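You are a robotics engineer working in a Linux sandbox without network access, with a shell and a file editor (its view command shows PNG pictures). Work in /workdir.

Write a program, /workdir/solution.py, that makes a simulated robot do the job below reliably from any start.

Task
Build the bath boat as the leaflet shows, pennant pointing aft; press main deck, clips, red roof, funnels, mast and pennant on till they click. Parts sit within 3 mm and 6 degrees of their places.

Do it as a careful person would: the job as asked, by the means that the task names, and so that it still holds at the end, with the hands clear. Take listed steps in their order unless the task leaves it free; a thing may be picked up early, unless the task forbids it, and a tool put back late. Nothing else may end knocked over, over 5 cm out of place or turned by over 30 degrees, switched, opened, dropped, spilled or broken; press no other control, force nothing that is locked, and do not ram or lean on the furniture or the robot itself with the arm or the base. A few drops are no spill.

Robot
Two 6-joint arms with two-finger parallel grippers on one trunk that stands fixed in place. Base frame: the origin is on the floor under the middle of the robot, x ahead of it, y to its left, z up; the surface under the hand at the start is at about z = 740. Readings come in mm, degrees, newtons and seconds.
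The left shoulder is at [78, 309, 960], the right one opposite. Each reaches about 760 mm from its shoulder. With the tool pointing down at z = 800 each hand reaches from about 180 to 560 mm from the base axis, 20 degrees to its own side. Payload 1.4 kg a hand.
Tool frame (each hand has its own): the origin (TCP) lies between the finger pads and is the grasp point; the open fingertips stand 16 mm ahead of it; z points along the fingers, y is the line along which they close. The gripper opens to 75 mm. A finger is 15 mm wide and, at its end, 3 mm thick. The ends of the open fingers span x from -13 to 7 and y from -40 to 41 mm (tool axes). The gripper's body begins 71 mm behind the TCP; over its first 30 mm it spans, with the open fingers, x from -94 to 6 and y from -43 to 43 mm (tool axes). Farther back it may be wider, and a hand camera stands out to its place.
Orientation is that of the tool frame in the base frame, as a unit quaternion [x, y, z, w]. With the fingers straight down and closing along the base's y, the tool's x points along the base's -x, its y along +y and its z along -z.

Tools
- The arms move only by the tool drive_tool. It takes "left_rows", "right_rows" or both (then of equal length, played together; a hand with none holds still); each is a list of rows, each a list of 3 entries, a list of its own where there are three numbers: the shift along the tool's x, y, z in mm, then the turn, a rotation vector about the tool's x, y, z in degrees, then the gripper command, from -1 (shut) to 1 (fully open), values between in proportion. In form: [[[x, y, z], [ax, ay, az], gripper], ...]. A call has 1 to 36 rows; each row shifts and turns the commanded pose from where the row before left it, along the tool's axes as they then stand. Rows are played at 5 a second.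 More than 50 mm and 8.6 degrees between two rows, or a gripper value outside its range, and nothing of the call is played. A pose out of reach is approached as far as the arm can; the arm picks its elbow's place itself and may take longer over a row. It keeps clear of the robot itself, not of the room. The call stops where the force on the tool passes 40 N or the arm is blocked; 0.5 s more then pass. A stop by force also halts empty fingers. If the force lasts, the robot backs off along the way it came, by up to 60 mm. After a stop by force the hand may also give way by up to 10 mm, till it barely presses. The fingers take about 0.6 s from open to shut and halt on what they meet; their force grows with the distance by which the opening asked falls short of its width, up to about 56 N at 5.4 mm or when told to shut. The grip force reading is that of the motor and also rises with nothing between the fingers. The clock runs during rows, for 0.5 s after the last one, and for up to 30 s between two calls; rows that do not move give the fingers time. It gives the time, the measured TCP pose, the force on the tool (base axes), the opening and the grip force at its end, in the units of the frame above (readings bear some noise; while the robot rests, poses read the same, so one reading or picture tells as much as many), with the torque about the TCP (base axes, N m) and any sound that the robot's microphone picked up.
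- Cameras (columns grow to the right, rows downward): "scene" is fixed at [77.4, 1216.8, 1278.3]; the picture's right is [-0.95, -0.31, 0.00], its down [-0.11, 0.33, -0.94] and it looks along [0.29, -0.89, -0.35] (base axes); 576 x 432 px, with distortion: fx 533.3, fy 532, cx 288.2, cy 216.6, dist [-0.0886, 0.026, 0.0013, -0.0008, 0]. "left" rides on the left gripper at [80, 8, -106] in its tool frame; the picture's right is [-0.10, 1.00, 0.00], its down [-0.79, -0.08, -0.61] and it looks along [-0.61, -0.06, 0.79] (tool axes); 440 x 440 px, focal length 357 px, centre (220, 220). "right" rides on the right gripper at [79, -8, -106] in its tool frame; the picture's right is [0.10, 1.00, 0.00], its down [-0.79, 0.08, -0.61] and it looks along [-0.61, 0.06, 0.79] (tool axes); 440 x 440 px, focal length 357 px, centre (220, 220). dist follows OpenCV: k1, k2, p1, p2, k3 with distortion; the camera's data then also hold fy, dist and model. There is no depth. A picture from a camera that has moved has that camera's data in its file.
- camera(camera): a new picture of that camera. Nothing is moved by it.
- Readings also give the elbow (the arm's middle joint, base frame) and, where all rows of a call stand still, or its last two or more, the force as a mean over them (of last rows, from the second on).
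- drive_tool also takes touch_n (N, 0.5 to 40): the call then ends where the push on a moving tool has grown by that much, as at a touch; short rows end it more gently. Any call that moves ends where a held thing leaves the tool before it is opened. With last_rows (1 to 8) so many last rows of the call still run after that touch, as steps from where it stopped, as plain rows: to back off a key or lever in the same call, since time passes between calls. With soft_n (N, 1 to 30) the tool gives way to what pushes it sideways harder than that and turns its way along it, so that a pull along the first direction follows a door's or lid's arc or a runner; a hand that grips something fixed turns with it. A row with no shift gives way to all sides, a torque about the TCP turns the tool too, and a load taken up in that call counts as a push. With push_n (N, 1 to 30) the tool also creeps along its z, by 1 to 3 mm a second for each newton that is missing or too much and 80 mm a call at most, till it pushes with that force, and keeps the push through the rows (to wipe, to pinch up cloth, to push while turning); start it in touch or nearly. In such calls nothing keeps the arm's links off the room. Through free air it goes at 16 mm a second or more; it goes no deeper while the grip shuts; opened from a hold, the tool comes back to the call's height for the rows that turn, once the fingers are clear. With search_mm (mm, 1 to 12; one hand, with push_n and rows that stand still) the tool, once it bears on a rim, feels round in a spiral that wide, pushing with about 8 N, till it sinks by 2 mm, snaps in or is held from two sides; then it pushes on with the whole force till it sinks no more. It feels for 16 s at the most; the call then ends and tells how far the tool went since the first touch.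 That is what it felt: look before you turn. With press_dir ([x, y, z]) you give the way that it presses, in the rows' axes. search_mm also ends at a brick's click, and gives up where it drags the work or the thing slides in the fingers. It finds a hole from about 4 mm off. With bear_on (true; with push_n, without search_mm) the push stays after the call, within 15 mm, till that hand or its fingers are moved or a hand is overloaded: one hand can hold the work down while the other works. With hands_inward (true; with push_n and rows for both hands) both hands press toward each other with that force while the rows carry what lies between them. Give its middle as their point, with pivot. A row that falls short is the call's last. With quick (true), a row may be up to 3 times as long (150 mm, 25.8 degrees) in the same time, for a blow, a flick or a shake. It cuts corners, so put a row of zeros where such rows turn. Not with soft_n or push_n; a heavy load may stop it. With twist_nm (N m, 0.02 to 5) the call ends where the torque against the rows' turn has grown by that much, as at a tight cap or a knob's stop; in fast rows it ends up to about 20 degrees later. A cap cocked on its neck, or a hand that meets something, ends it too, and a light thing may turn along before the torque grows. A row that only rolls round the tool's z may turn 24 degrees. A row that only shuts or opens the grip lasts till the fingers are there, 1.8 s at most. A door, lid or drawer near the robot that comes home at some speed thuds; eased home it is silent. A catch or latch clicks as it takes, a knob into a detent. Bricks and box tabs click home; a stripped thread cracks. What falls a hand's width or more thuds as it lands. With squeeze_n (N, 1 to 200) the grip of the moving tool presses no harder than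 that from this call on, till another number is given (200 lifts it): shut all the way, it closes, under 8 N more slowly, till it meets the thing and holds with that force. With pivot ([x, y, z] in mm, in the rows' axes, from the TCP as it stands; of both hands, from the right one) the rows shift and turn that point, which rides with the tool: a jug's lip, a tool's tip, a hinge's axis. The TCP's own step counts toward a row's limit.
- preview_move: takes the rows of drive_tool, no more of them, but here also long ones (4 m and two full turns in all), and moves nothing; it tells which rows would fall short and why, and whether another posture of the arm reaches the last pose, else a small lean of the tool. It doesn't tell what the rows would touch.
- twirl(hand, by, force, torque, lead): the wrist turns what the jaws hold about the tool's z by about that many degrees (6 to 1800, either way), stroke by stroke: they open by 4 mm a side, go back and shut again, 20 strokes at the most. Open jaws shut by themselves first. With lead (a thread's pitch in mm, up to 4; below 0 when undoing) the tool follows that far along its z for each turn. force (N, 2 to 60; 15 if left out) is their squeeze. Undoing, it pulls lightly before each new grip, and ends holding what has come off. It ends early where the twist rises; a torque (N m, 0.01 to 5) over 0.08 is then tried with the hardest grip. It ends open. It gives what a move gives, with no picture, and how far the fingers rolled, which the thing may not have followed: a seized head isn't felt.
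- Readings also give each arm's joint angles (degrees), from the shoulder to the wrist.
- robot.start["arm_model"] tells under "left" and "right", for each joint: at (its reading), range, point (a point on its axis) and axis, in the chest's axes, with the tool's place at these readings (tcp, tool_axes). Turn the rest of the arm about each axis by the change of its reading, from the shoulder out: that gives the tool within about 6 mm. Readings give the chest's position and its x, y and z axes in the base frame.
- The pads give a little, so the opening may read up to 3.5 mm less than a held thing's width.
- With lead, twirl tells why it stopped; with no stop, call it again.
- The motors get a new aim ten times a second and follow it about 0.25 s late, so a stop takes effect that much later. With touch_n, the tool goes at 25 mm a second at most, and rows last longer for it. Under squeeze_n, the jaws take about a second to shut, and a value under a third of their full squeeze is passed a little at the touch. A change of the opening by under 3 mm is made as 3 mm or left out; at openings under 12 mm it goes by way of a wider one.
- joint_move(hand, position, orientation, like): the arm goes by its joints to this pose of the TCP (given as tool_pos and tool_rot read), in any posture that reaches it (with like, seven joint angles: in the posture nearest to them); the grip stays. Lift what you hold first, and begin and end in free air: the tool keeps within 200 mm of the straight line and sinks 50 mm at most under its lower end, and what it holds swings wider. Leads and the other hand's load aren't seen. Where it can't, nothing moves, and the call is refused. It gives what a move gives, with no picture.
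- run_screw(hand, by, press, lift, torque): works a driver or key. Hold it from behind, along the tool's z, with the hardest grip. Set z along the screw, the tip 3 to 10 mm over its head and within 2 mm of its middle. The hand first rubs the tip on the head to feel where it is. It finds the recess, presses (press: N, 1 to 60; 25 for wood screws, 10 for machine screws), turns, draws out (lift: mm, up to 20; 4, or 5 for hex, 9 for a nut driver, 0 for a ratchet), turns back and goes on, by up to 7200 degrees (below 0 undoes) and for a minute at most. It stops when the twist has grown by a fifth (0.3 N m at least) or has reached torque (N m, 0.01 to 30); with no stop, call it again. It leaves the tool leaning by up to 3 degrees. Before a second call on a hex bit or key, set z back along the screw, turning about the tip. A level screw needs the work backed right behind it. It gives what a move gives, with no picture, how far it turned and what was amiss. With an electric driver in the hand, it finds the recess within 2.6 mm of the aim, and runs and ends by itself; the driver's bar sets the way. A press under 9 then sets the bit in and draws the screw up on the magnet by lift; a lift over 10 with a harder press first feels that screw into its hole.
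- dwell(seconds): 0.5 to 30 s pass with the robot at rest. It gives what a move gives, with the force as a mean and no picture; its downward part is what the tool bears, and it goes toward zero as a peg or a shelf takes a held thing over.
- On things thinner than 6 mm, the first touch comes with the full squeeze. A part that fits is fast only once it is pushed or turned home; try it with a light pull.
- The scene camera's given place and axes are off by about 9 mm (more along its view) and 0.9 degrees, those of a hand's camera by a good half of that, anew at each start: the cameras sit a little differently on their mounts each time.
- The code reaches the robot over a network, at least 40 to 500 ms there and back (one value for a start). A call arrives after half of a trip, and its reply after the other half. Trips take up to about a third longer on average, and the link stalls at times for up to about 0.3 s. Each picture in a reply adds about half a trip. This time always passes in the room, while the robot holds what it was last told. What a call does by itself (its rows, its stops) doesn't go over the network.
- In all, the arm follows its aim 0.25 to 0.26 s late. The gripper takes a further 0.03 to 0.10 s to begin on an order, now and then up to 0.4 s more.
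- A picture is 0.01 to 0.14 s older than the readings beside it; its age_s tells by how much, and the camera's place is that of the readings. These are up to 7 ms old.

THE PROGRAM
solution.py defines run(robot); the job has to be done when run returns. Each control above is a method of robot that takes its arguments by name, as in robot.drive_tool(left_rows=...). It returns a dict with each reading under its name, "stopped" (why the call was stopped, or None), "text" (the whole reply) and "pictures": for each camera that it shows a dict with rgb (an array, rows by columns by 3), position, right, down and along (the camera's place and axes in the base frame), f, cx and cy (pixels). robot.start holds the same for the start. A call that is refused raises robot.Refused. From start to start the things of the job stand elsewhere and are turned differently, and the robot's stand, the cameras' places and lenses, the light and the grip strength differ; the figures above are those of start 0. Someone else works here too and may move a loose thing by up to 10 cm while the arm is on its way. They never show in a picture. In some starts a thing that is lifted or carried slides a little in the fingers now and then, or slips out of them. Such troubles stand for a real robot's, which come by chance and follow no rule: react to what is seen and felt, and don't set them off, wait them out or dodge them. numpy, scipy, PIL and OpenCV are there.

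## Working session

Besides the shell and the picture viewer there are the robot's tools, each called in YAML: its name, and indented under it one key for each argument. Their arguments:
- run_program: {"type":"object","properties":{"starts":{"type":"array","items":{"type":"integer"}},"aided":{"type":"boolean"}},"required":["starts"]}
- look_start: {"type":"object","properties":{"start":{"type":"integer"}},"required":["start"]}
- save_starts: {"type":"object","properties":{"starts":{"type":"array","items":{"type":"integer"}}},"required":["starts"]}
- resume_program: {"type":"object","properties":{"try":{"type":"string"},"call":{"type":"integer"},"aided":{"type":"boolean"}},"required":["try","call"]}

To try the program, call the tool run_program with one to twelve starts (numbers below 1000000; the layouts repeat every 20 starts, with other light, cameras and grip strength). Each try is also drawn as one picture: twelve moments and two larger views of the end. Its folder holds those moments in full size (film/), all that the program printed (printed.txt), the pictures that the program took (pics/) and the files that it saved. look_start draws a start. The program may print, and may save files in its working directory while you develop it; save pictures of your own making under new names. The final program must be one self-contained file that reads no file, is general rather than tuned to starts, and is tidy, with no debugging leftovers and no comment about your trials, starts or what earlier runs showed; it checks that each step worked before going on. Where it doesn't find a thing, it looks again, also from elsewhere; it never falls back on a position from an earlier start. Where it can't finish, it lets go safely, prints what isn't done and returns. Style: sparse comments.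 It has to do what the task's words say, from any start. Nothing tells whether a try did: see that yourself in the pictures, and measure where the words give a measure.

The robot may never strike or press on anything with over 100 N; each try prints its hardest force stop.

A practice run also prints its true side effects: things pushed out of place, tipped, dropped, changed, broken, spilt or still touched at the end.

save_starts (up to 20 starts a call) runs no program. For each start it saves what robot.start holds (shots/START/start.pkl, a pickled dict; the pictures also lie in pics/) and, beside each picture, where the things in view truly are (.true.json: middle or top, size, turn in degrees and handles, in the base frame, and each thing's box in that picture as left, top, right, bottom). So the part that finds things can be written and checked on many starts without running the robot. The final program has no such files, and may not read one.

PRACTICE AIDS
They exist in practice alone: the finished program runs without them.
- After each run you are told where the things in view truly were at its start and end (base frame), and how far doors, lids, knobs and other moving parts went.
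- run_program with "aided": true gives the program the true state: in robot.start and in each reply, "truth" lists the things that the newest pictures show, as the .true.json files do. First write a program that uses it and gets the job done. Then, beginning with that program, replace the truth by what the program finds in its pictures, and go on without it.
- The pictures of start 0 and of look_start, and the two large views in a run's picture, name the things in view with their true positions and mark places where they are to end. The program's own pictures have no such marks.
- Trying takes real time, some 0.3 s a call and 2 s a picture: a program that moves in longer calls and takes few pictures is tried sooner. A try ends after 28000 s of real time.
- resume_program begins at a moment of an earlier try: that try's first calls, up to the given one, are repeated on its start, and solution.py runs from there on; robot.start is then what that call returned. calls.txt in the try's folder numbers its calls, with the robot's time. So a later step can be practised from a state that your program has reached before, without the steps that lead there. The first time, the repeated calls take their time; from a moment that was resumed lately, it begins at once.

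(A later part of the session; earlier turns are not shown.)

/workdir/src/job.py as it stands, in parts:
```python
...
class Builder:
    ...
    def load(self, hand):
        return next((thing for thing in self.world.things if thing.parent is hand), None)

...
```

```bash
cd /workdir; cat src/plan.py; cat src/job.py
```

```text
from world import *

FINGERTIP = np.array([0.5, 0.0, 16.0])


def raised(T, by):
    return pose(p=(0, 0, by)) @ T


def facing(heading, pitch):
    return rot('z', heading) @ rot('y', -pitch) @ DOWN


def box_gap(points, low, high):
    return np.maximum(np.subtract(low, points), np.subtract(points, high)).max(1)


def clearance(hand, T, points, opening, closed=None, load=None):
    """Least distance from the gripper at pose T, and from its load, to the points and to the table."""
    corners = np.array([[5.1, 3, 16], [-2.7, 3, 16], [8, 4, 13], [-94, 30, -60], [12, 30, -60]]) + [0, opening / 2, 0]
    lens = apply(hand.mount, np.array([[x, y, z] for x in (-26, 26) for y in (-26, 26) for z in (-30, 5)]))
    gaps = [apply(T, np.vstack([corners, corners * [1, -1, 1], lens]))[:, 2].min() - TRAY]
    if load is not None:
        gaps.append(apply(T @ load.local, load.shape.V)[:, 2].min() - TRAY)
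    p = apply(inv(T), points[points[:, 2] > min(gaps) + TRAY - 30])
    if len(p):
        x, y, z = p[:, 0], np.abs(p[:, 1]), p[:, 2]
        far, outer = np.interp(z, FINGER[:, 0], FINGER[:, 2]), np.interp(z, FINGER[:, 0], FINGER[:, 4])
        inner = (opening if closed is None else closed) / 2
        gaps.append(np.max([z - 16, x - 8.5, (far - x) * 0.74, inner - y, (y - opening / 2 - outer) * 0.95], 0).min())
        gaps.append(box_gap(p, (-94, -65, -200), (12, 65, -60)).min())
        gaps.append(box_gap(apply(inv(hand.mount), p), (-26, -26, -30), (26, 26, 5)).min())
        if load is not None:
            gaps.append(box_gap(apply(inv(load.local), p), load.shape.V.min(0), load.shape.V.max(0)).min())
    return min(gaps)


def obstacles(world, without=(), near=None):
    things = [t for t in world.known() if t not in without and not isinstance(t.parent, Hand)]
    points = np.vstack([np.zeros((0, 3))] + [apply(t.pose, t.shape.skin) for t in things])
    return points if near is None else points[norm(points - near[:3, 3]) < 190]


def margin(hand, T):
    return posture(hand.side, hand.reading_for(T))[2]


def sweep(side, start, end):
    """Poses from one to the other, on an arc about the arm's base and without a turn past the wrist's stop."""
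    base = np.array([60.0, 300.0 if side == 'left' else -300.0, 0.0])

    def polar(T):
        x, y, z = T[:3, 3] - base
        heading = np.degrees(np.arctan2(y, x))
        R = rot('z', -heading) @ T[:3, :3] @ DOWN
        lean = Rotation.from_matrix(R @ rot('z', -yaw_of(R))).as_rotvec(degrees=True)
        return np.r_[np.hypot(x, y), z, heading, yaw_of(R), lean]

    def cartesian(q):
        R = Rotation.from_rotvec(q[4:], degrees=True).as_matrix() @ rot('z', q[3]) @ DOWN
        return at(*base, q[2]) @ pose(R, (q[0], 0, q[1]))

    a, b = polar(start), polar(end)
    n = int(max(norm(start[:3, 3] - end[:3, 3]) / 30, norm((b - a)[3:]) / 12)) + 1
    return [cartesian(a + (b - a) * k / n) for k in range(1, n + 1)]


def route(world, hand, goal, load=None, opening=75):
    """Up, over and down, as low as keeps the hand and its load clear of everything."""
    points = obstacles(world)
    for height in np.arange(min(hand.pose[2, 3], goal[2, 3]), 1040, 12):
        start, end = (raised(T, max(height - T[2, 3], 0)) for T in (hand.pose, goal))
        path = [start] + sweep(hand.side, start, end)
        if all(clearance(hand, T, points, opening, 0, load) > 11 for T in path):
            break
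    return path + [goal]


def viewpoint(world, hand, spot, distance=270, turn=0, load=None):
    """A pose from which a spot shows just below the fingers, or None."""
    base = (60, 300 if hand.side == 'left' else -300)
    heading = np.degrees(np.arctan2(spot[1] - base[1], spot[0] - base[0])) + turn
    points = obstacles(world)
    for pitch in range(10, 50, 5):
        R = facing(heading, pitch)
        T = pose(R, spot - R @ apply(hand.mount, distance * unit(np.array([0, -0.32, 1]))))
        if margin(hand, T) > 10 and clearance(hand, T, points, 75, 0, load) > 20:
            return T
    return None


class Grasp:
    def __init__(self, hand, hold, width, opening, spin, cost):
        self.hand, self.hold, self.width, self.opening, self.spin, self.cost = hand, hold, width, opening, spin, cost


def plan_grasp(world, thing, goal, spins=(0,)):
    """The best way for either hand to hold a thing both where it is and where it is to go."""
    ends = thing.pose, goal
    others = [obstacles(world, [thing], T) for T in ends]
    options = []
    for rank, (point, width, headings) in enumerate(GRIPS[thing.kind]):
        for heading, pitch, hand in product(headings, range(-5, 50, 5), world.hands.values()):
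            R = facing(heading, pitch)
            hold = pose(R, point - R @ FINGERTIP)
            room = posture(hand.side, thing.pose @ hold)[2]
            for spin in spins if room > 0 else ():
                least = min(room, posture(hand.side, goal @ at(yaw=spin) @ hold)[2])
                if least > 0:
                    cost = rank + abs(pitch - 8) / 15 + 60 / (least + 5) + abs(spin) / 60
                    options.append(Grasp(hand, hold, width, min(width + 14, 75), spin, cost))
    best = None
    for grasp in sorted(options, key=lambda g: g.cost):
        if best and grasp.cost > best.cost:
            break
        tools = thing.pose @ grasp.hold, goal @ at(yaw=grasp.spin) @ grasp.hold
        if min(margin(grasp.hand, raised(T, by)) for T in tools for by in (0, 45)) < 5:
            continue
        gap = min(clearance(grasp.hand, raised(T, by), points, grasp.opening, grasp.width - 3) + 5 * (by > 0)
                  for T, points in zip(tools, others) for by in (0, 20))
        grasp.cost += 0.6 * max(6 - gap, 0)
        grasp.gap = gap
        if gap > 0.5 and (best is None or grasp.cost < best.cost):
            best = grasp
    return best
from plan import *

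SHUT = -1.0
SLIP = (0.4, 0.1, 0.4, 0.2, 0.4, 0.2)
BERTH = at(325, 15, TABLE, -90)


def grip_for(opening):
    return float(np.clip(opening / 37.5 - 1, -1, 1))


class Builder:
    def __init__(self, robot):
        self.robot, self.world = robot, World()
        self.world.note(robot.start)
        self.reply = robot.start
        self.grips = {side: 1.0 for side in self.world.hands}
        self.named = {'hull': self.world.hull}
        self.aims, self.clicked, self.steadying = {}, False, None

    def load(self, hand):
        return next((thing for thing in self.world.things if thing.parent is hand), None)

    def drive(self, hand, path=(), grip=None, step=40, rest=0, touching=False):
        """Move through true poses in straight lines, then stand still for some rows.

        In free air a move starts from the reading; after a touch it starts from where the arm was aimed."""
        if grip is not None:
            self.grips[hand.side] = grip
        grip, rows, here = self.grips[hand.side], [], self.aims.pop(hand.side, hand.read)
        for target in map(hand.reading_for, path):
            move = untwist(inv(here) @ target)
            n = int(max(norm(move[:3]) / step, norm(move[3:]) / 8)) + 1
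            shift = move[:3] / n
            for _ in range(n if norm(move) > 0.05 else 0):
                rows.append([shift.tolist(), (move[3:] / n).tolist(), grip])
                shift = shift @ twist(move / n)[:3, :3]
            here = target
        rows += [[[0, 0, 0], [0, 0, 0], grip]] * max(rest, not rows)
        for k in range(0, len(rows), 36):
            self.reply = self.robot.drive_tool(**{hand.side + '_rows': rows[k:k + 36]})
            self.world.note(self.reply)
            self.clicked |= 'snap' in self.reply.get('heard', '')
            if self.reply['stopped']:
                return False
        if touching:
            self.aims[hand.side] = here
        return True

    def force(self, hand):
        return np.array(self.reply.get(hand.side + '_mean force', self.reply[hand.side + '_contact_force']))

    def settle(self, hand, target, point=FINGERTIP, tolerance=0.6, tries=5):
        for _ in range(tries):
            miss = apply(target, point) - apply(hand.pose, point)
            if norm(untwist(inv(hand.pose) @ target)[3:]) > 1.0:
                self.drive(hand, [target])
            elif norm(miss * [1, 1, 0.4]) > tolerance:
                self.drive(hand, [pose(p=0.7 * miss) @ hand.pose])
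            else:
                break

    def travel(self, hand, goal, grip=None):
        load = self.load(hand)
        path = route(self.world, hand, goal, load, hand.opening if load else 75)
        return self.drive(hand, path, grip, 35 if load else 45)

    def picture(self, hand):
        return self.robot.camera(camera=hand.side)['pictures'][hand.side]

    def look(self, hand, fresh=()):
        load = self.load(hand)
        if load:
            self.world.doubt(load, SLIP, hand.pose @ at(*FINGERTIP))
        view = View(self.world, hand, self.picture(hand)['rgb'])
        view.follow_all(fresh)
        if fresh:
            view.search(fresh)
        return view

    def calibrate(self, hand):
        sign = 1 if hand.side == 'left' else -1
        self.drive(hand, sweep(hand.side, hand.pose, pose(facing(0, -10), (300, 300 * sign, 900))))
        shots = []
        for grip in (-1.0, 0.0, 1.0):
            self.drive(hand, grip=grip, rest=1)
            shots.append((self.picture(hand), hand.opening))
        given = shots[-1][0]
        axes = Rotation.from_matrix(np.c_[given['right'], given['down'], given['along']]).as_matrix()
        hand.mount, score = find_mount(inv(hand.read) @ pose(axes, given['position']),
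                                       [(Picture(shot['rgb']), opening) for shot, opening in shots])
        return score

    def park(self, hand):
        sign = 1 if hand.side == 'left' else -1
        self.travel(hand, pose(facing(0, 5), (330, 360 * sign, 930)), 1.0)

    def survey(self, hand, spots):
        for x, y in spots:
            T = viewpoint(self.world, hand, np.array([x, y, TRAY]))
            if T is not None:
                self.travel(hand, T)
                view = self.look(hand)
                lost = [t for t in self.world.things if not t.parent or (t in view.missed and t.parent is TABLE_TOP)]
                if lost:
                    view.search(lost)
        self.park(hand)

    def take(self, thing, grasp):
        hand = grasp.hand
        self.travel(hand, raised(thing.pose @ grasp.hold, 45), 1.0)
        view = self.look(hand)
        if thing not in view.seen:
            return False
        self.drive(hand, [raised(thing.pose @ grasp.hold, 25)], grip_for(grasp.opening), rest=1)
        self.drive(hand, [thing.pose @ grasp.hold], step=12)
        self.look(hand)
        self.settle(hand, thing.pose @ grasp.hold, tolerance=1.0)
        self.drive(hand, grip=SHUT, rest=4)
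        local = inv(hand.pose) @ thing.pose
        point = apply(grasp.hold, FINGERTIP)
        across = local[:3, :3] @ grasp.hold[:3, 1]
        tip = apply(local, point)
        R = Rotation.align_vectors([[0, 1, 0]], [across])[0].as_matrix() @ local[:3, :3]
        self.world.put(thing, hand, hand.pose @ pose(R, tip * [1, 0, 1] - R @ point),
                       (0.5, 0.3, 0.5, 0.8, 1.0, 0.8), hand.pose @ at(*FINGERTIP))
        return True

    def release(self, hand, thing, parent, opening, sigma):
        self.world.put(thing, parent, thing.pose, sigma)
        self.drive(hand, grip=grip_for(opening), rest=3, touching=True)
        self.drive(hand, [raised(hand.pose, 45)], step=15)

    def berth(self):
        hull = self.world.hull
        grasp = plan_grasp(self.world, hull, BERTH)
        hand = grasp.hand
        self.take(hull, grasp)
        midway = at(BERTH[0, 3] + 15, hull.pose[1, 3], TABLE, yaw_of(hull.pose))
        self.drive(hand, [raised(T @ inv(hull.local), 1.5) for T in (hull.pose, midway, BERTH)], step=20)
        self.look(hand)
        self.release(hand, hull, TABLE_TOP, 20, LOOSE)
        self.world.put(hull, TABLE_TOP, BERTH, (3, 3, 0.3, 0.2, 0.2, 2))
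        self.look(hand)

    def steady(self, hand):
        """Hold the bow down, so that pressing on the stern's forks does not tip the boat."""
        def tool(lift):
            R = facing(0, 5)
            return pose(R, apply(self.named['deck'].pose, (65, 0, 4.3 + lift)) - R @ FINGERTIP)

        self.travel(hand, tool(40), 1.0)
        self.look(hand)
        self.drive(hand, [tool(10)], SHUT, step=10, rest=2)
        self.settle(hand, tool(8), tolerance=1.5)
        self.drive(hand, [tool(-8)], step=4, rest=2, touching=True)
        self.steadying = hand

    def fit_part(self, step):
        name, kind, base, place, depth, clicks = step
        world, support = self.world, self.named[base]
        thing = next(t for t in world.known() if t.kind == kind and not t.placed)
        spins = (0,) if kind in SYMMETRY or 'sailor' in kind else (0, 30, -30, 60, -60)
        if kind == 'wheel':
            ups = [thing.local @ pose(rot('y', a)) for a in range(0, 360, 60)]
            thing.local = max(ups, key=lambda T: T[2, 2])
        grasp = plan_grasp(world, thing, support.pose @ at(*place), spins)
        hand = grasp.hand
        other = next(h for h in world.hands.values() if h is not hand)
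        if self.steadying and (kind != 'clip' or self.steadying is hand):
            self.drive(self.steadying, [raised(self.steadying.pose, 35)], step=12)
            self.park(self.steadying)
            self.steadying = None
        if kind == 'clip' and not self.steadying:
            self.steady(other)
        elif not self.steadying and abs(other.pose[1, 3]) < 300:
            self.park(other)
        if not self.take(thing, grasp):
            return False
        self.drive(hand, [raised(hand.pose, 30)], step=12)
        self.look(hand)

        def tool(lift):
            goal = support.pose @ at(*place, grasp.spin)
            return raised(goal, lift) @ inv(thing.local)

        self.travel(hand, tool(depth + 18))
        world.doubt(world.hull, (0.5, 0.5, 0, 0, 0, 0.3))
        self.look(hand)
        self.drive(hand, [tool(depth + 4)], step=10)
        self.look(hand)

        def height():
            return thing.pose[2, 3] - apply(support.pose, place)[2]

        self.clicked = False
        for k in range(10):
            shift = pose(p=0.5 * np.sqrt(max(k - 1, 0)) * rot('z', 137.5 * k)[0])
            self.settle(hand, shift @ tool(depth + 2.2), thing.local[:3, 3], 0.5, 5)
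            start = raised(hand.pose, -height())
            self.drive(hand, [raised(start, max(depth - 6, -3))], step=3, rest=1, touching=True)
            if height() < depth - 2:
                self.drive(hand, [raised(start, -3)], step=4, rest=2, touching=True)
                break
            self.drive(hand, [shift @ tool(depth + 3)], step=5)
            self.look(hand)
        self.look(hand)
        for deeper in range(6, 25, 3) if clicks else ():
            if self.clicked or self.force(hand)[2] > 31:
                break
            self.drive(hand, [raised(start, -deeper)], step=3, rest=2, touching=True)
        self.drive(hand, [raised(start, -0.5)], step=5, rest=1, touching=True)
        self.look(hand)
        self.release(hand, thing, support, grasp.opening, (1, 1, 2, 2, 2, 2))
        world.put(thing, support, support.pose @ at(*place, grasp.spin), (0.7, 0.7, 2, 0.5, 0.5, 1))
        thing.placed, self.named[name] = True, thing
        world.doubt(world.hull, (1.5, 1.5, 0, 0, 0, 1))
        self.drive(hand, grip=1.0)
        self.look(hand)
        return True

    def build(self):
        left, right = self.world.hands.values()
        for hand in (left, right):
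            self.calibrate(hand)
        self.survey(right, [(450, -330), (600, -330), (600, -190), (450, -190)])
        self.survey(left, [(450, 430), (600, 420), (600, 290), (450, 290), (520, 80)])
        self.berth()
        for step in STEPS:
            self.fit_part(step)


def run(robot):
    Builder(robot).build()
```

```bash
cd /workdir; cat dev/mk.py dev/hook.py dev/p.py dev/v.py dev/t6.py dev/refine.py; ls runs/013_start0 runs/013_start0/pics | head -40; du -sh runs shots; df -h . | tail -1
```

```text
"""mk.py [final] [stop=name] [resume=path] [exp=file] : builds ../solution.py"""
import sys,re
a=dict(x.split('=',1) if '=' in x else (x,1) for x in sys.argv[1:])
mods=['geo','vis','parts','kin','world','plan','job']
out=''
for m in mods:
    s=open(f'/workdir/src/{m}.py').read()
    s=re.sub(r'^from (%s) import \*\n'%'|'.join(mods),'',s,flags=re.M).strip('\n')
    out+=s+'\n\n\n'
out=out.rstrip('\n')+'\n'
if 'final' not in a:
    out+=f"\nSTOP_AT={a.get('stop')!r}\nRESUME={a.get('resume')!r}\nSAVE_WORLD={'save' in a}\n"+open('/workdir/dev/hook.py').read()
    out+='''
import sys as _sys, types as _types
_m = _types.ModuleType('solmod'); _m.__dict__.update(globals()); _sys.modules['solmod'] = _m
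for _c in [v for v in list(globals().values()) if isinstance(v, type) and v.__module__ == Builder.__module__]: _c.__module__ = 'solmod'
Frame.__reduce__ = lambda s: 'TABLE_TOP'
Thing.__getstate__ = lambda s: {k: v for k, v in s.__dict__.items() if k != 'shape'}
Thing.__setstate__ = lambda s, d: s.__dict__.update(d, shape=SHAPES[d['kind']])
'''
    if 'exp' in a: out+=open(a['exp']).read()
open('/workdir/solution.py','w').write(out)
compile(out,'solution.py','exec')

# ---- debug hooks (dev only)
import pickle, time as _time, traceback, os
np.set_printoptions(precision=1, suppress=True, linewidth=200, sign=' ')
LOG = []; PUSH = []
CALLS = [0]
def _st(b):
    w = b.world
    return {t.key: (t.kind, t.pose) for t in w.known()}
def _rel(b, hand):
    t = b.load(hand)
    st = getattr(b, 'dbg_step', None)
    if t and st and t.kind == st[1] and st[2] in b.named:
        T = inv(b.named[st[2]].pose @ at(*st[3])) @ t.pose
        if norm(T[:3, 3]) < 60:
            return 'rel %s' % np.r_[T[:3, 3], Rotation.from_matrix(T[:3, :3]).as_euler('zyx', degrees=True)[::-1]]
    return ''
class _Robot:
    def __init__(s, r): s.r = r; s.start = r.start; s.Refused = r.Refused
    def __getattr__(s, k):
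        f = getattr(s.r, k)
        def g(**kw):
            CALLS[0] += 1
            return f(**kw)
        return g
_drive, _look, _pic = Builder.drive, Builder.look, Builder.picture
def drive(self, hand, path=(), grip=None, *a, **kw):
    path = list(path); p0 = hand.pose
    ok = _drive(self, hand, path, grip, *a, **kw); r = self.reply
    if hand.side in self.aims: PUSH.append((hand.side, self.aims[hand.side], hand.read, self.force(hand), r[hand.side + '_wrist_torque'], CALLS[0]))
    s = hand.side
    print('%4d  %s d%s e%s F%s o%.1f %s %s %s %s' % (CALLS[0], s[0], (hand.pose[:3, 3] - p0[:3, 3]), (hand.pose[:3, 3] - path[-1][:3, 3]) if path else '', np.array(r[s + '_contact_force']).round().astype(int), r[s + '_opening'],
          'T' if kw.get('touching') else '', _rel(self, hand), (r['stopped'] or '')[:150], {k: v for k, v in r.items() if not k.startswith(('left', 'right', 'chest', 'text', 'time_s', 'stopped', 'pictures', 'truth'))} or ''))
    return ok
def picture(self, hand):
    p = _pic(self, hand)
    LOG.append(dict(call=CALLS[0], side=hand.side, rgb=cv2.imencode('.png', p['rgb'])[1], before=pickle.dumps(self.world) if SAVE_WORLD else None))
    return p
def look(self, hand, *a, **kw):
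    t0 = _time.process_time(); load = self.load(hand); l0 = load.local if load else None; p0 = hand.pose
    v = _look(self, hand, *a, **kw)
    LOG[-1].update(view=v)
    _flush(self)
    print('%4d LOOK#%d %s %s MISS%s %s %s %.1fs' % (CALLS[0], len(LOG) - 1, hand.side[0], ' '.join('%s:%d' % (t.key.split()[0][:5], f.score * 100) for t, f in v.seen.items()), [t.key for t in v.missed],
          'slip%s' % untwist(inv(at(*FINGERTIP)) @ load.local @ inv(l0) @ at(*FINGERTIP)) if load and load.parent is hand else '', _rel(self, hand), _time.process_time() - t0))
    return v
def _flush(b):
    for l in LOG:
        if 'view' in l:
            v = l.pop('view'); h = v.hand
            l.update(things=_st(b), C=h.pose @ h.mount, mount=h.mount, opening=h.opening, seen={t.key: f.score for t, f in v.seen.items()}, missed=[t.key for t in v.missed], step=getattr(b, 'dbg_step', None), read=h.read,
                     held=[t.key for t in b.world.things if t.parent is h], warmth=np.median(h.warmth))
Builder.drive, Builder.look, Builder.picture = drive, look, picture
_fit = Builder.fit_part
def fit_part(self, step, *a, **kw):
    if step[0] == STOP_AT: raise KeyboardInterrupt
    self.dbg_step = step
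    pickle.dump({k: v for k, v in self.__dict__.items() if k != 'robot'}, open('ck_%d.pkl' % CALLS[0], 'wb'))
    print('=====', step[0], 'call', CALLS[0], 't', self.reply['time_s'])
    r = _fit(self, step, *a, **kw)
    if step[0] in self.named: print('   PLACED', step[0], untwist(inv(at(*step[3])) @ self.named[step[0]].local), 'hull', self.world.hull.pose[:3, 3], round(yaw_of(self.world.hull.pose), 1))
    return r
Builder.fit_part = fit_part
_plan = plan_grasp
def plan_grasp(world, thing, *a, **kw):
    g = _plan(world, thing, *a, **kw)
    if g: print('   grasp', thing.key, g.hand.side, 'yaw', round(yaw_of((thing.pose @ g.hold)[:3, :3] @ DOWN)), 'pitch', round(180 - tilt_of(g.hold)), 'spin', g.spin, 'at', apply(g.hold, FINGERTIP), 'gap %.1f' % g.gap, 'thing', thing.pose[:3, 3], round(yaw_of(thing.pose), 1))
    else: print('   grasp NONE', thing.key)
    return g
def run(robot):
    b = Builder(_Robot(robot))
    try:
        if RESUME:
            b.__dict__.update(pickle.load(open(RESUME, 'rb'))); CALLS[0] = int(RESUME.split('_')[-1][:-4])
            b.world.note(robot.start)
            if 'experiment' in globals(): experiment(b)
            else:
                for step in STEPS:
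                    if step[0] not in b.named: b.fit_part(step)
        else:
            b.build()
    except KeyboardInterrupt:
        pass
    except Exception:
        print(traceback.format_exc())
    pickle.dump(LOG, open('log.pkl', 'wb')); pickle.dump(PUSH, open('push.pkl', 'wb'))
    print('\n' * 3000 + 'named', len(b.named))
"""p.py run [from-pattern] [to-pattern] [all]: compact view of a printed log"""
import sys,glob,re
f=glob.glob(f'/workdir/runs/{sys.argv[1]}*/printed.txt')[0]; a=sys.argv[2:]; full='all' in a; a=[x for x in a if x!='all']
on=not a
for l in open(f):
    l=l.rstrip()
    if not on and re.search(a[0],l): on=True
    elif on and len(a)>1 and re.search(a[1],l): break
    if not on or not l: continue
    if not full and re.match(r' *\d+  [lr] d',l) and ' T ' not in l+' ' and 'heard' not in l and 'stopped' not in l: continue
    print(re.sub(r'\[ ','[',re.sub(r' +',' ',l)).replace('MISS[] ','')[:230])
"""v.py run looks... [s=size] [c=cols] [z=x,y,half] [raw] : montage of logged looks"""
import sys; sys.path.insert(0,'/workdir/src'); sys.path.insert(0,'/workdir/dev')
import pickle,glob
from dbg import *
o=dict(x.split('=') if '=' in x else (x,1) for x in sys.argv[2:] if not x[0].isdigit()); ids=[]
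for x in sys.argv[2:]:
    if x[0].isdigit(): ids+=list(range(int(x.split('-')[0]),int(x.split('-')[-1])+1))
L=pickle.load(open(glob.glob(f'/workdir/runs/{sys.argv[1]}*/log.pkl')[0],'rb')); ims=[]
crop=tuple(map(int,o['z'].split(','))) if 'z' in o else None
for i in ids:
    l=L[i]; rgb=cv2.imdecode(l['rgb'],1); scene={}
    if 'C' in l and 'raw' not in o: scene={'gripper':(gripper_shape(l['opening']),inv(l['mount'])),**{k:(SHAPES[kind],inv(l['C'])@T) for k,(kind,T) in l['things'].items()}}
    size=int(o.get('s',380)); im=draw_scene(scene,rgb,max(1,round(size/(2*crop[2] if crop else 440))),l.get('seen',()),l.get('missed',()),crop)
    im=cv2.resize(im,(size,size),interpolation=cv2.INTER_AREA); cv2.putText(im,str(i),(4,18),0,.6,(255,255,0),2); ims.append(im)
montage(ims,int(o.get('c',4)),'/tmp/m.png')
import sys; sys.path.insert(0,'/workdir/src'); sys.path.insert(0,'/workdir/dev')
import pickle,glob
from dbg import *
np.set_printoptions(precision=2,suppress=True,linewidth=200)
L=pickle.load(open(glob.glob(f'/workdir/runs/{sys.argv[1]}*/log.pkl')[0],'rb')); ims=[]
for spec in sys.argv[2:]:
    i,kind=spec.split(':'); l=L[int(i)]; rgb=cv2.imdecode(l['rgb'],1)
    W=World(); h=W.hands[l['side']]; h.read=h.pose=l['C']@inv(l['mount']); h.mount=l['mount']; h.opening=l['opening']; h.warmth=np.full(30000,l['warmth'])
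    v=View(W,h,rgb); t=next(t for t in W.things if t.kind==kind); scene=v.scene()
    free = 1 - np.max([silhouette(*item, shrink=2) for item in scene.values()], 0); C=v.from_base()
    print(spec,'warmth',l['warmth']); best=None
    for g in v.guesses(t,upright(kind),free):
        B = adjoint(inv(g) @ pose(p=g[:3, 3])); f=v.fit(t, C @ g, B * np.square([4, 4, 3, 1.5, 1.5, 7]) @ B.T, scene)
        T=inv(C)@f.T; print('  guess',g[:3,3],yaw_of(g),'->',T[:3,3],round(yaw_of(T)),'score %.2f'%f.score,f.points,'share %.2f'%v.share(t,f.T))
        if best is None or f.score>best.score: best=f
    if best: scene[t.key]=(t.shape,best.T)
    ims+= [draw_scene(scene,rgb,1,[t.key]), np.repeat((v.picture.like[t.shape.colours[0]][::-1,::-1,None]*255).astype(np.uint8),3,2)]
montage(ims,4,'/tmp/m.png',380)
"""refine.py kind run... : fits the numeric literals of one shape in src/parts.py to logged looks (prints suggestions)"""
import sys; sys.path.insert(0,'/workdir/src'); sys.path.insert(0,'/workdir/dev')
import pickle,glob,ast,re
from dbg import *
import parts
kind=sys.argv[1]; runs=[a for a in sys.argv[2:] if '=' not in a]; opt=dict(a.split('=') for a in sys.argv[2:] if '=' in a)
src=open('/workdir/src/parts.py').read(); tree=ast.parse(src)
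D=next(n for n in tree.body if isinstance(n,ast.Assign) and getattr(n.targets[0],'id','')=='SHAPES').value
expr=next(v for k,v in zip(D.keys,D.values) if k.value==kind)
fn=next((n for n in tree.body if isinstance(n,ast.FunctionDef) and isinstance(expr,ast.Call) and getattr(expr.func,'id','')==n.name),None)
node=fn or expr
lits=[n for n in ast.walk(node) if isinstance(n,ast.Constant) and type(n.value) in (int,float) and n.value!=0]
lits.sort(key=lambda n:(n.lineno,n.col_offset))
def build():
    ns=dict(vars(parts))
    if fn: exec(compile(ast.fix_missing_locations(ast.Module([fn],[])),'x','exec'),ns)
    return eval(compile(ast.Expression(expr),'x','eval'),ns)
S0=build(); groups={}
for n in lits:
    v=n.value; n.value=v+0.01
    try:
        S=build(); ok=S.V.shape==S0.V.shape and (np.abs(S.V-S0.V).max()<0.025 and np.abs(S.V-S0.V).max()>0.002 or np.abs(S.bevel-S0.bevel).max()>0)
    except Exception: ok=False
    n.value=v
    if ok: groups.setdefault(v,[]).append(n)
G=list(groups.values()); x0=np.array(list(groups),float); x=x0.copy()
def shape_at(x):
    for g,v in zip(G,x):
        for n in g: n.value=float(v)
    return build()
looks=[]
for r in runs:
    for i,l in enumerate(pickle.load(open(glob.glob(f'/workdir/runs/{r}*/log.pkl')[0],'rb'))):
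        if 'C' not in l: continue
        for k,(kd,T) in l['things'].items():
            if kd==kind or (kind.endswith('sailor') and kd.endswith('sailor') and 0):
                X=apply(inv(l['C'])@T,S0.skin[::20]); vis=in_frame(project(X))&(X[:,2]>30)
                if vis.mean()>(0.25 if S0.radius>100 else 0.8) and X[vis,2].mean()<float(opt.get('far',260)): looks.append((r,i,l,k))
rng=np.random.default_rng(0); looks=[looks[i] for i in sorted(rng.permutation(len(looks))[:int(opt.get('n',45))])]
views=[]
for r,i,l,k in looks:
    W=World(); h=W.hands[l['side']]; h.read=h.pose=l['C']@inv(l['mount']); h.mount=l['mount']; h.opening=l['opening']; h.warmth=np.full(30000,l['warmth'])
    v=View(W,h,cv2.imdecode(l['rgb'],1)); v.picture.like=v.picture.like.astype(np.float16); scene={'gripper':v.gripper,**{q:(SHAPES[kd],inv(l['C'])@T) for q,(kd,T) in l['things'].items()}}
    views.append([v,scene,k,scene[k][1],scene[k][1],(r,i)])
prior=np.diag(np.array([1.5,1.5,1.5,.7,.7,.7])**2); sig=float(opt.get('sig',1.0))
for it in range(int(opt.get('it',4))):
    S=shape_at(x); dS=[shape_at(x+0.02*e) for e in np.eye(len(x))]
    Hs=np.eye(len(x))/sig**2; gs=(x0-x)/sig**2; scores=[]; th=Thing(kind,'',0); th.shape=S
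    for V in views:
        v,scene,k,T0,_,_=V; th.key=k; f=v.fit(th,T0,prior,scene); V[4]=T=f.T; V.append(f.score) if len(V)==6 else V.__setitem__(6,f.score); V[:]=V[:6]; scores.append(f.score)
        if f.score<0.33: continue
        s=v.edges(th,T,scene); X=apply(T,s['P']); reach=(5,4,3,2,2,2)[it]
        off,st=v.picture.match(s,project(X),reach); w=edge_weight(off,st,reach); w*=min(1,150/len(w))
        Gm=np.c_[s['n'],-(s['n']*X[:,:2]).sum(1)/X[:,2]]*FOCAL/X[:,2:]@T[:3,:3]; t=s['t'][:,None]; e=s['e']
        bev=(s['P']-s['sharp'])/np.maximum(S.bevel[e],1e-6)[:,None]
        Js=np.array([(Gm*(((q.V-S.V)[S.a[e]]*(1-t)+(q.V-S.V)[S.b[e]]*t)+bev*(q.bevel-S.bevel)[e][:,None])).sum(1)/0.02 for q in dS]).T
        Jp=np.c_[Gm,np.radians(np.cross(s['P'],Gm)),s['n'],s['outline']]
        A=Jp.T@(Jp*w[:,None])+np.diag(np.r_[1/np.diag(prior),40,40,12]); B=Js.T@(Jp*w[:,None]); gp=Jp.T@(w*off)+np.r_[untwist(inv(T)@T0)/np.diag(prior),0,0,0]
        Hs+=Js.T@(Js*w[:,None])-B@np.linalg.solve(A,B.T); gs+=Js.T@(w*off)-B@np.linalg.solve(A,gp)
    x=x+np.linalg.solve(Hs,gs); print('scores',len(scores),np.percentile(scores,[10,50,90]).round(2))
sd=np.sqrt(np.diag(np.linalg.inv(Hs)))
print(kind,'  '.join('%g>%.1f%s'%(a,b,'?' if d>.4 else '') for a,b,d in zip(x0,x,sd)))
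order=np.argsort([-np.ptp(np.clip(project(apply(V[4],S.V)),0,440),axis=0).prod() for V in views]); ims=[]
for j in order[np.linspace(0,len(order)*.7,int(opt.get('show',6))).astype(int)]:
    v,scene,k,T0,T,(r,i)=views[j]; uv=439-np.clip(project(apply(T,S.V)),0,439); c=((uv.min(0)+uv.max(0))/2).astype(int); half=int(min(np.ptp(uv,axis=0).max()/2+8,220)); sc=max(1,round(300/half))
    im=draw_scene({**scene,k:(S,T)},(v.picture.image**(1/GAMMA)*255).astype(np.uint8),sc,[k],crop=(c[0],c[1],half)); im=cv2.resize(im,(600,600),interpolation=cv2.INTER_AREA); cv2.putText(im,f'{r} {i} {scores[j]:.2f}',(4,18),0,.6,(255,255,0),2); ims.append(im)
montage(ims,3,'/tmp/m.png')
if 'write' in opt:
    lines=src.split('\n'); edits=[(n,v) for g,v,d in zip(G,x,sd) if d<=.4 for n in g]
    for n,v in sorted(edits,key=lambda e:(-e[0].lineno,-e[0].col_offset)):
        l=lines[n.lineno-1]; lines[n.lineno-1]=l[:n.col_offset]+'%g'%round(v,1)+l[n.end_col_offset:]
    open('/workdir/src/parts.py','w').write('\n'.join(lines))
runs/013_start0:
calls.txt
ck_255.pkl
ck_301.pkl
ck_325.pkl
ck_327.pkl
ck_354.pkl
ck_384.pkl
ck_409.pkl
ck_435.pkl
ck_462.pkl
ck_464.pkl
ck_494.pkl
ck_529.pkl
film
film.png
log.pkl
pics
printed.txt
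push.pkl
solution.py

runs/013_start0/pics:
291_left.json
291_left.png
295_left.json
295_left.png
298_left.json
298_left.png
302_left.json
302_left.png
304_left.json
304_left.png
306_left.json
306_left.png
312_left.json
312_left.png
321_left.json
321_left.png
326_left.json
461M	runs
55M	shots
/dev/vda        252G  2.1G   80G   3% /
```

View /workdir/start0/pics/000_scene.png

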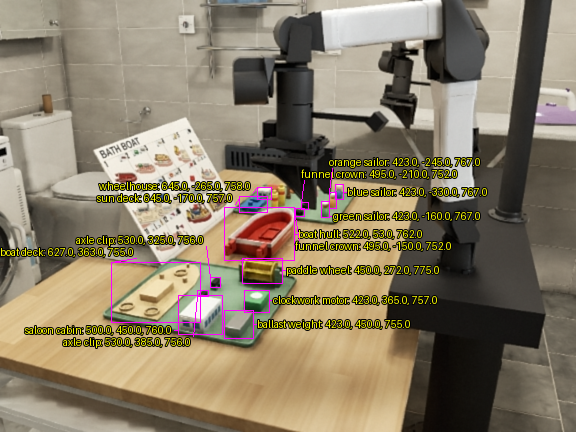

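```bash
cd /workdir; export OMP_NUM_THREADS=1 OPENBLAS_NUM_THREADS=1; cp src/parts.py /tmp/parts_before.py; (time python3 dev/refine.py deck 011 012 013 n=60 show=6; cp /tmp/m.png /tmp/m_deck.png) 2>&1 | tail -12
```

```text
scores 60 [0.37 0.55 0.69]
scores 60 [0.38 0.54 0.68]
scores 60 [0.37 0.55 0.68]
scores 60 [0.36 0.55 0.69]
deck 116.8>116.7  50.8>50.9  32.9>32.9?  76.8>76.8?  40.1>40.0  105.4>105.1?  21.9>22.0  116.1>116.0  6.7>6.3?  14.2>14.3  4.3>4.2  8.8>8.9  11.7>11.8  99.6>99.5  29.6>29.6  65.2>65.1  33.2>33.1  28>28.1  4.8>4.8  15.4>15.3  98.3>98.0  3.4>3.4  14.5>14.4  67.6>68.2  40.8>41.2  19.9>19.6  32>32.0  1.5>1.3?

real	0m20.981s
user	0m20.339s
sys	0m0.576s
```

View /workdir/runs/013_start0/film.png

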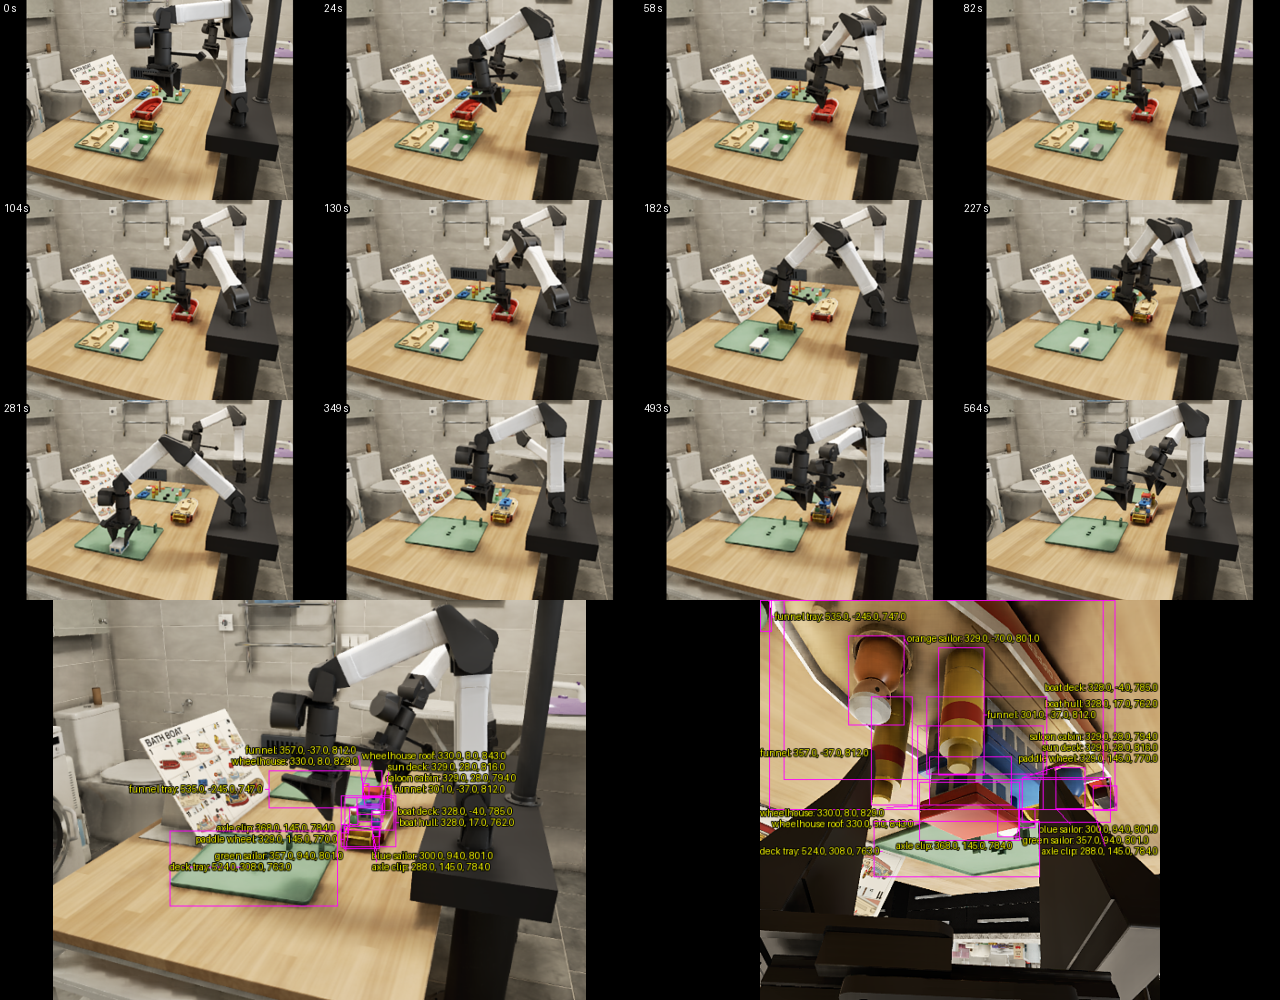

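```bash
cd /workdir; export OMP_NUM_THREADS=1 OPENBLAS_NUM_THREADS=1; sed -i "s#montage(ims,3,'/tmp/m.png')#montage(ims,3,opt.get('out','/tmp/m.png'))#" dev/refine.py
(for k in motor ballast clip wheel cabin "sun deck" "life ring"; do python3 dev/refine.py "$k" 011 012 013 n=50 show=3 "out=/tmp/r_$k.png" 2>&1 | tail -2; done > /tmp/ra.txt) &
(for k in wheelhouse roof "orange sailor" "green sailor" mast funnel pennant crown; do python3 dev/refine.py "$k" 011 012 013 n=50 show=3 "out=/tmp/r_$k.png" far=300 2>&1 | tail -2; done > /tmp/rb.txt); wait; cat /tmp/ra.txt /tmp/rb.txt
```

```text
scores 50 [0.   0.   0.71]
motor 47.6>48.0  35.6>36.1  22.6>22.6  2>3.3?  11.6>11.5  23.9>23.3
scores 50 [0.   0.03 0.62]
ballast 61.4>61.1  30.1>29.5?  19.7>20.3  1.5>1.6?
scores 50 [0.   0.51 0.81]
clip 25.4>25.3  11.6>11.9  7.1>7.4  17.2>16.8  1.5>1.2  8.1>7.7  10>9.0?
scores 40 [0.36 0.51 0.7 ]
wheel 21.9>21.9  3.2>3.3  33>33.2  29.8>29.6  3>2.9  41.8>41.8  60>60.3?  120>120.7?  4>3.9  46.8>46.3
scores 50 [0.13 0.63 0.95]
cabin 76.6>76.8  48.7>48.7  30.9>30.8  0.5>0.6
scores 29 [0.32 0.67 0.76]
sun deck 83.2>83.8  55.3>56.5  12>12.4  0.5>2.7  26.6>27.0  21.8>21.3  20>20.3  1>0.4?  6.7>6.7  24.1>24.4  22>21.7
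scores 6 [0.05 0.79 0.82]
life ring 13.8>13.9  16.3>16.3  2.5>2.9?  6.7>6.3?  9.2>9.2?  10.2>10.1  7.7>7.6
scores 29 [0.   0.6  0.86]
wheelhouse 35.5>35.6  27>26.8  0.5>0.8?
scores 23 [0.02 0.57 0.85]
roof 42.3>42.3  12>12.3  0.5>1.1?
scores 22 [0.57 0.69 0.74]
orange sailor 10.4>10.5  11.1>11.2  16>16.6?  10>10.1  23.7>22.5?  6>6.0  27.4>27.0  8>8.6  32.4>32.0  7.5>8.1?  39.6>39.6  9.5>9.6  42.4>42.1  44.4>45.2
scores 38 [0.   0.1  0.66]
green sailor 10.4>10.5  11.1>11.1  16>16.1?  10>10.3  23.7>23.2?  6>6.1  27.4>27.2  8>8.5  32.4>32.6?  7.5>7.7?  39.6>39.4  9.5>9.6  42.4>42.0  44.4>45.0
scores 11 [0.   0.57 0.7 ]
mast 7.8>7.7  12.4>11.8?  5.8>5.7  69.8>70.0?  3.2>3.1  82.4>82.7?
cv2.error: OpenCV(4.12.0) /io/opencv/modules/imgproc/src/imgwarp.cpp:1703: error: (-215:Assertion failed) !_map1.empty() in function 'remap'

scores 10 [0.05 0.75 0.88]
pennant 7>7.0  18.6>18.1  5>5.2  20.6>20.4  6>6.5  2.9>2.6?  19.4>19.0  32.8>32.9?  12>11.5?  1.5>1.5
scores 39 [0.   0.   0.91]
crown 12.4>12.3  13.9>13.1  6>5.9
```

```bash
cd /workdir; python3 - <<'E'
import cv2,numpy as np
ims=[cv2.resize(cv2.imread(f'/tmp/r_{k}.png'),(1260,420),interpolation=cv2.INTER_AREA) for k in ('cabin','sun deck','roof')]
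cv2.imwrite('/tmp/m.png',np.vstack(ims))
E
```

```text
(no output)
```

View /tmp/m.png

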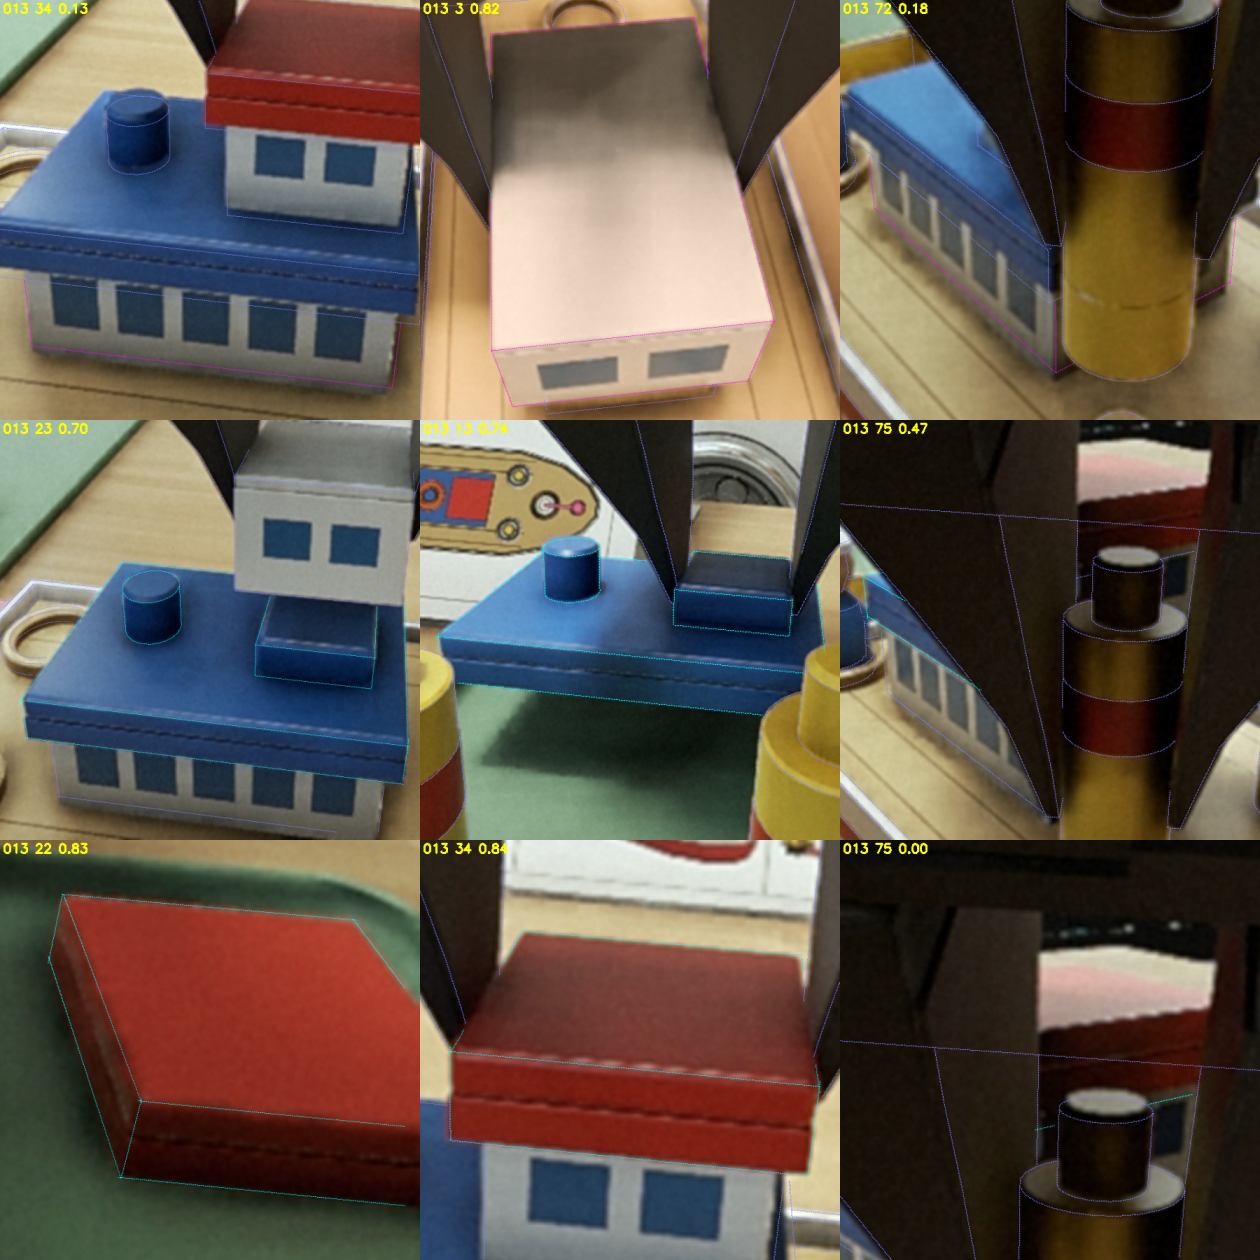

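```bash
cd /workdir; ls shots | tr '\n' ' '; python3 - <<'E'
import json,glob
for s in (0,1,2,3,5,8,13):
    f=sorted(glob.glob(f'shots/{s}/**/*scene*.true.json',recursive=True))[0]
    d=json.load(open(f))
    if s==0: print(json.dumps(d)[:700])
    L=d if isinstance(d,list) else d.get('things',d)
    print(s,[(t['name'][:9],t.get('turn_deg',t.get('turn'))) for t in L])
E
tail -c 1500 runs/013_start0/printed.txt | head -5; grep -v '^$' runs/013_start0/printed.txt | tail -3; ls runs/013_start0/film
```

```text
0 1 10 11 12 13 14 15 16 17 18 19 2 3 4 5 6 7 8 9 {"time_s": 0.0, "things": [{"name": "boat hull", "centre": [522.0, 53.0, 762.0], "size": [283.0, 110.0, 44.0], "yaw": -91.0, "tilt": 0, "foot_top_z": [740.0, 784.0], "box": [224, 207, 294, 260]}, {"name": "ballast weight", "centre": [423.0, 450.0, 755.0], "size": [62.0, 30.0, 20.0], "yaw": -90.0, "tilt": 0, "foot_top_z": [745.0, 765.0], "box": [224, 310, 253, 338]}, {"name": "clockwork motor", "centre": [423.0, 365.0, 757.0], "size": [48.0, 36.0, 24.0], "yaw": -90.0, "tilt": 0, "foot_top_z": [745.0, 768.0], "box": [244, 290, 269, 312]}, {"name": "paddle wheel", "centre": [450.0, 272.0, 775.0], "size": [44.0, 44.0, 94.0], "yaw": -90.0, "tilt": 90, "foot_top_z": [748.0, 802.0], "box": [242, 25
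0 [('boat hull', None), ('ballast w', None), ('clockwork', None), ('paddle wh', None), ('saloon ca', None), ('sun deck', None), ('wheelhous', None), ('life ring', None), ('funnel cr', None), ('funnel cr', None), ('blue sail', None), ('green sai', None), ('orange sa', None), ('boat deck', None), ('axle clip', None), ('axle clip', None)]
1 [('boat hull', None), ('ballast w', None), ('clockwork', None), ('paddle wh', None), ('saloon ca', None), ('sun deck', None), ('wheelhous', None), ('life ring', None), ('funnel cr', None), ('funnel cr', None), ('blue sail', None), ('green sai', None), ('orange sa', None), ('boat deck', None), ('axle clip', None), ('axle clip', None)]
2 [('boat hull', None), ('ballast w', None), ('clockwork', None), ('paddle wh', None), ('saloon ca', None), ('sun deck', None), ('wheelhous', None), ('life ring', None), ('funnel cr', None), ('funnel cr', None), ('green sai', None), ('orange sa', None), ('boat deck', None), ('axle clip', None), ('axle clip', None), ('wheelhous', None)]
3 [('boat hull', None), ('ballast w', None), ('clockwork', None), ('paddle wh', None), ('saloon ca', None), ('sun deck', None), ('wheelhous', None), ('life ring', None), ('funnel cr', None), ('funnel cr', None), ('blue sail', None), ('green sai', None), ('orange sa', None), ('boat deck', None), ('axle clip', None), ('axle clip', None)]
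5 [('boat hull', None), ('ballast w', None), ('clockwork', None), ('paddle wh', None), ('saloon ca', None), ('sun deck', None), ('wheelhous', None), ('life ring', None), ('funnel cr', None), ('funnel cr', None), ('blue sail', None), ('green sai', None), ('orange sa', None), ('boat deck', None), ('axle clip', None), ('axle clip', None)]
8 [('boat hull', None), ('ballast w', None), ('clockwork', None), ('paddle wh', None), ('saloon ca', None), ('sun deck', None), ('wheelhous', None), ('life ring', None), ('funnel cr', None), ('funnel cr', None), ('blue sail', None), ('green sai', None), ('orange sa', None), ('boat deck', None), ('axle clip', None), ('axle clip', None)]
13 [('boat hull', None), ('ballast w', None), ('clockwork', None), ('paddle wh', None), ('saloon ca', None), ('sun deck', None), ('wheelhous', None), ('life ring', None), ('funnel cr', None), ('funnel cr', None), ('blue sail', None), ('green sai', None), ('orange sa', None), ('boat deck', None), ('axle clip', None), ('axle clip', None)]





                                 ~~~~~~~~~~^^^^^^
KeyError: 'mast'
named 16
00_0s.png
01_24s.png
02_58s.png
03_82s.png
04_104s.png
05_130s.png
06_182s.png
07_227s.png
08_281s.png
09_349s.png
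10_493s.png
11_564s.png
```

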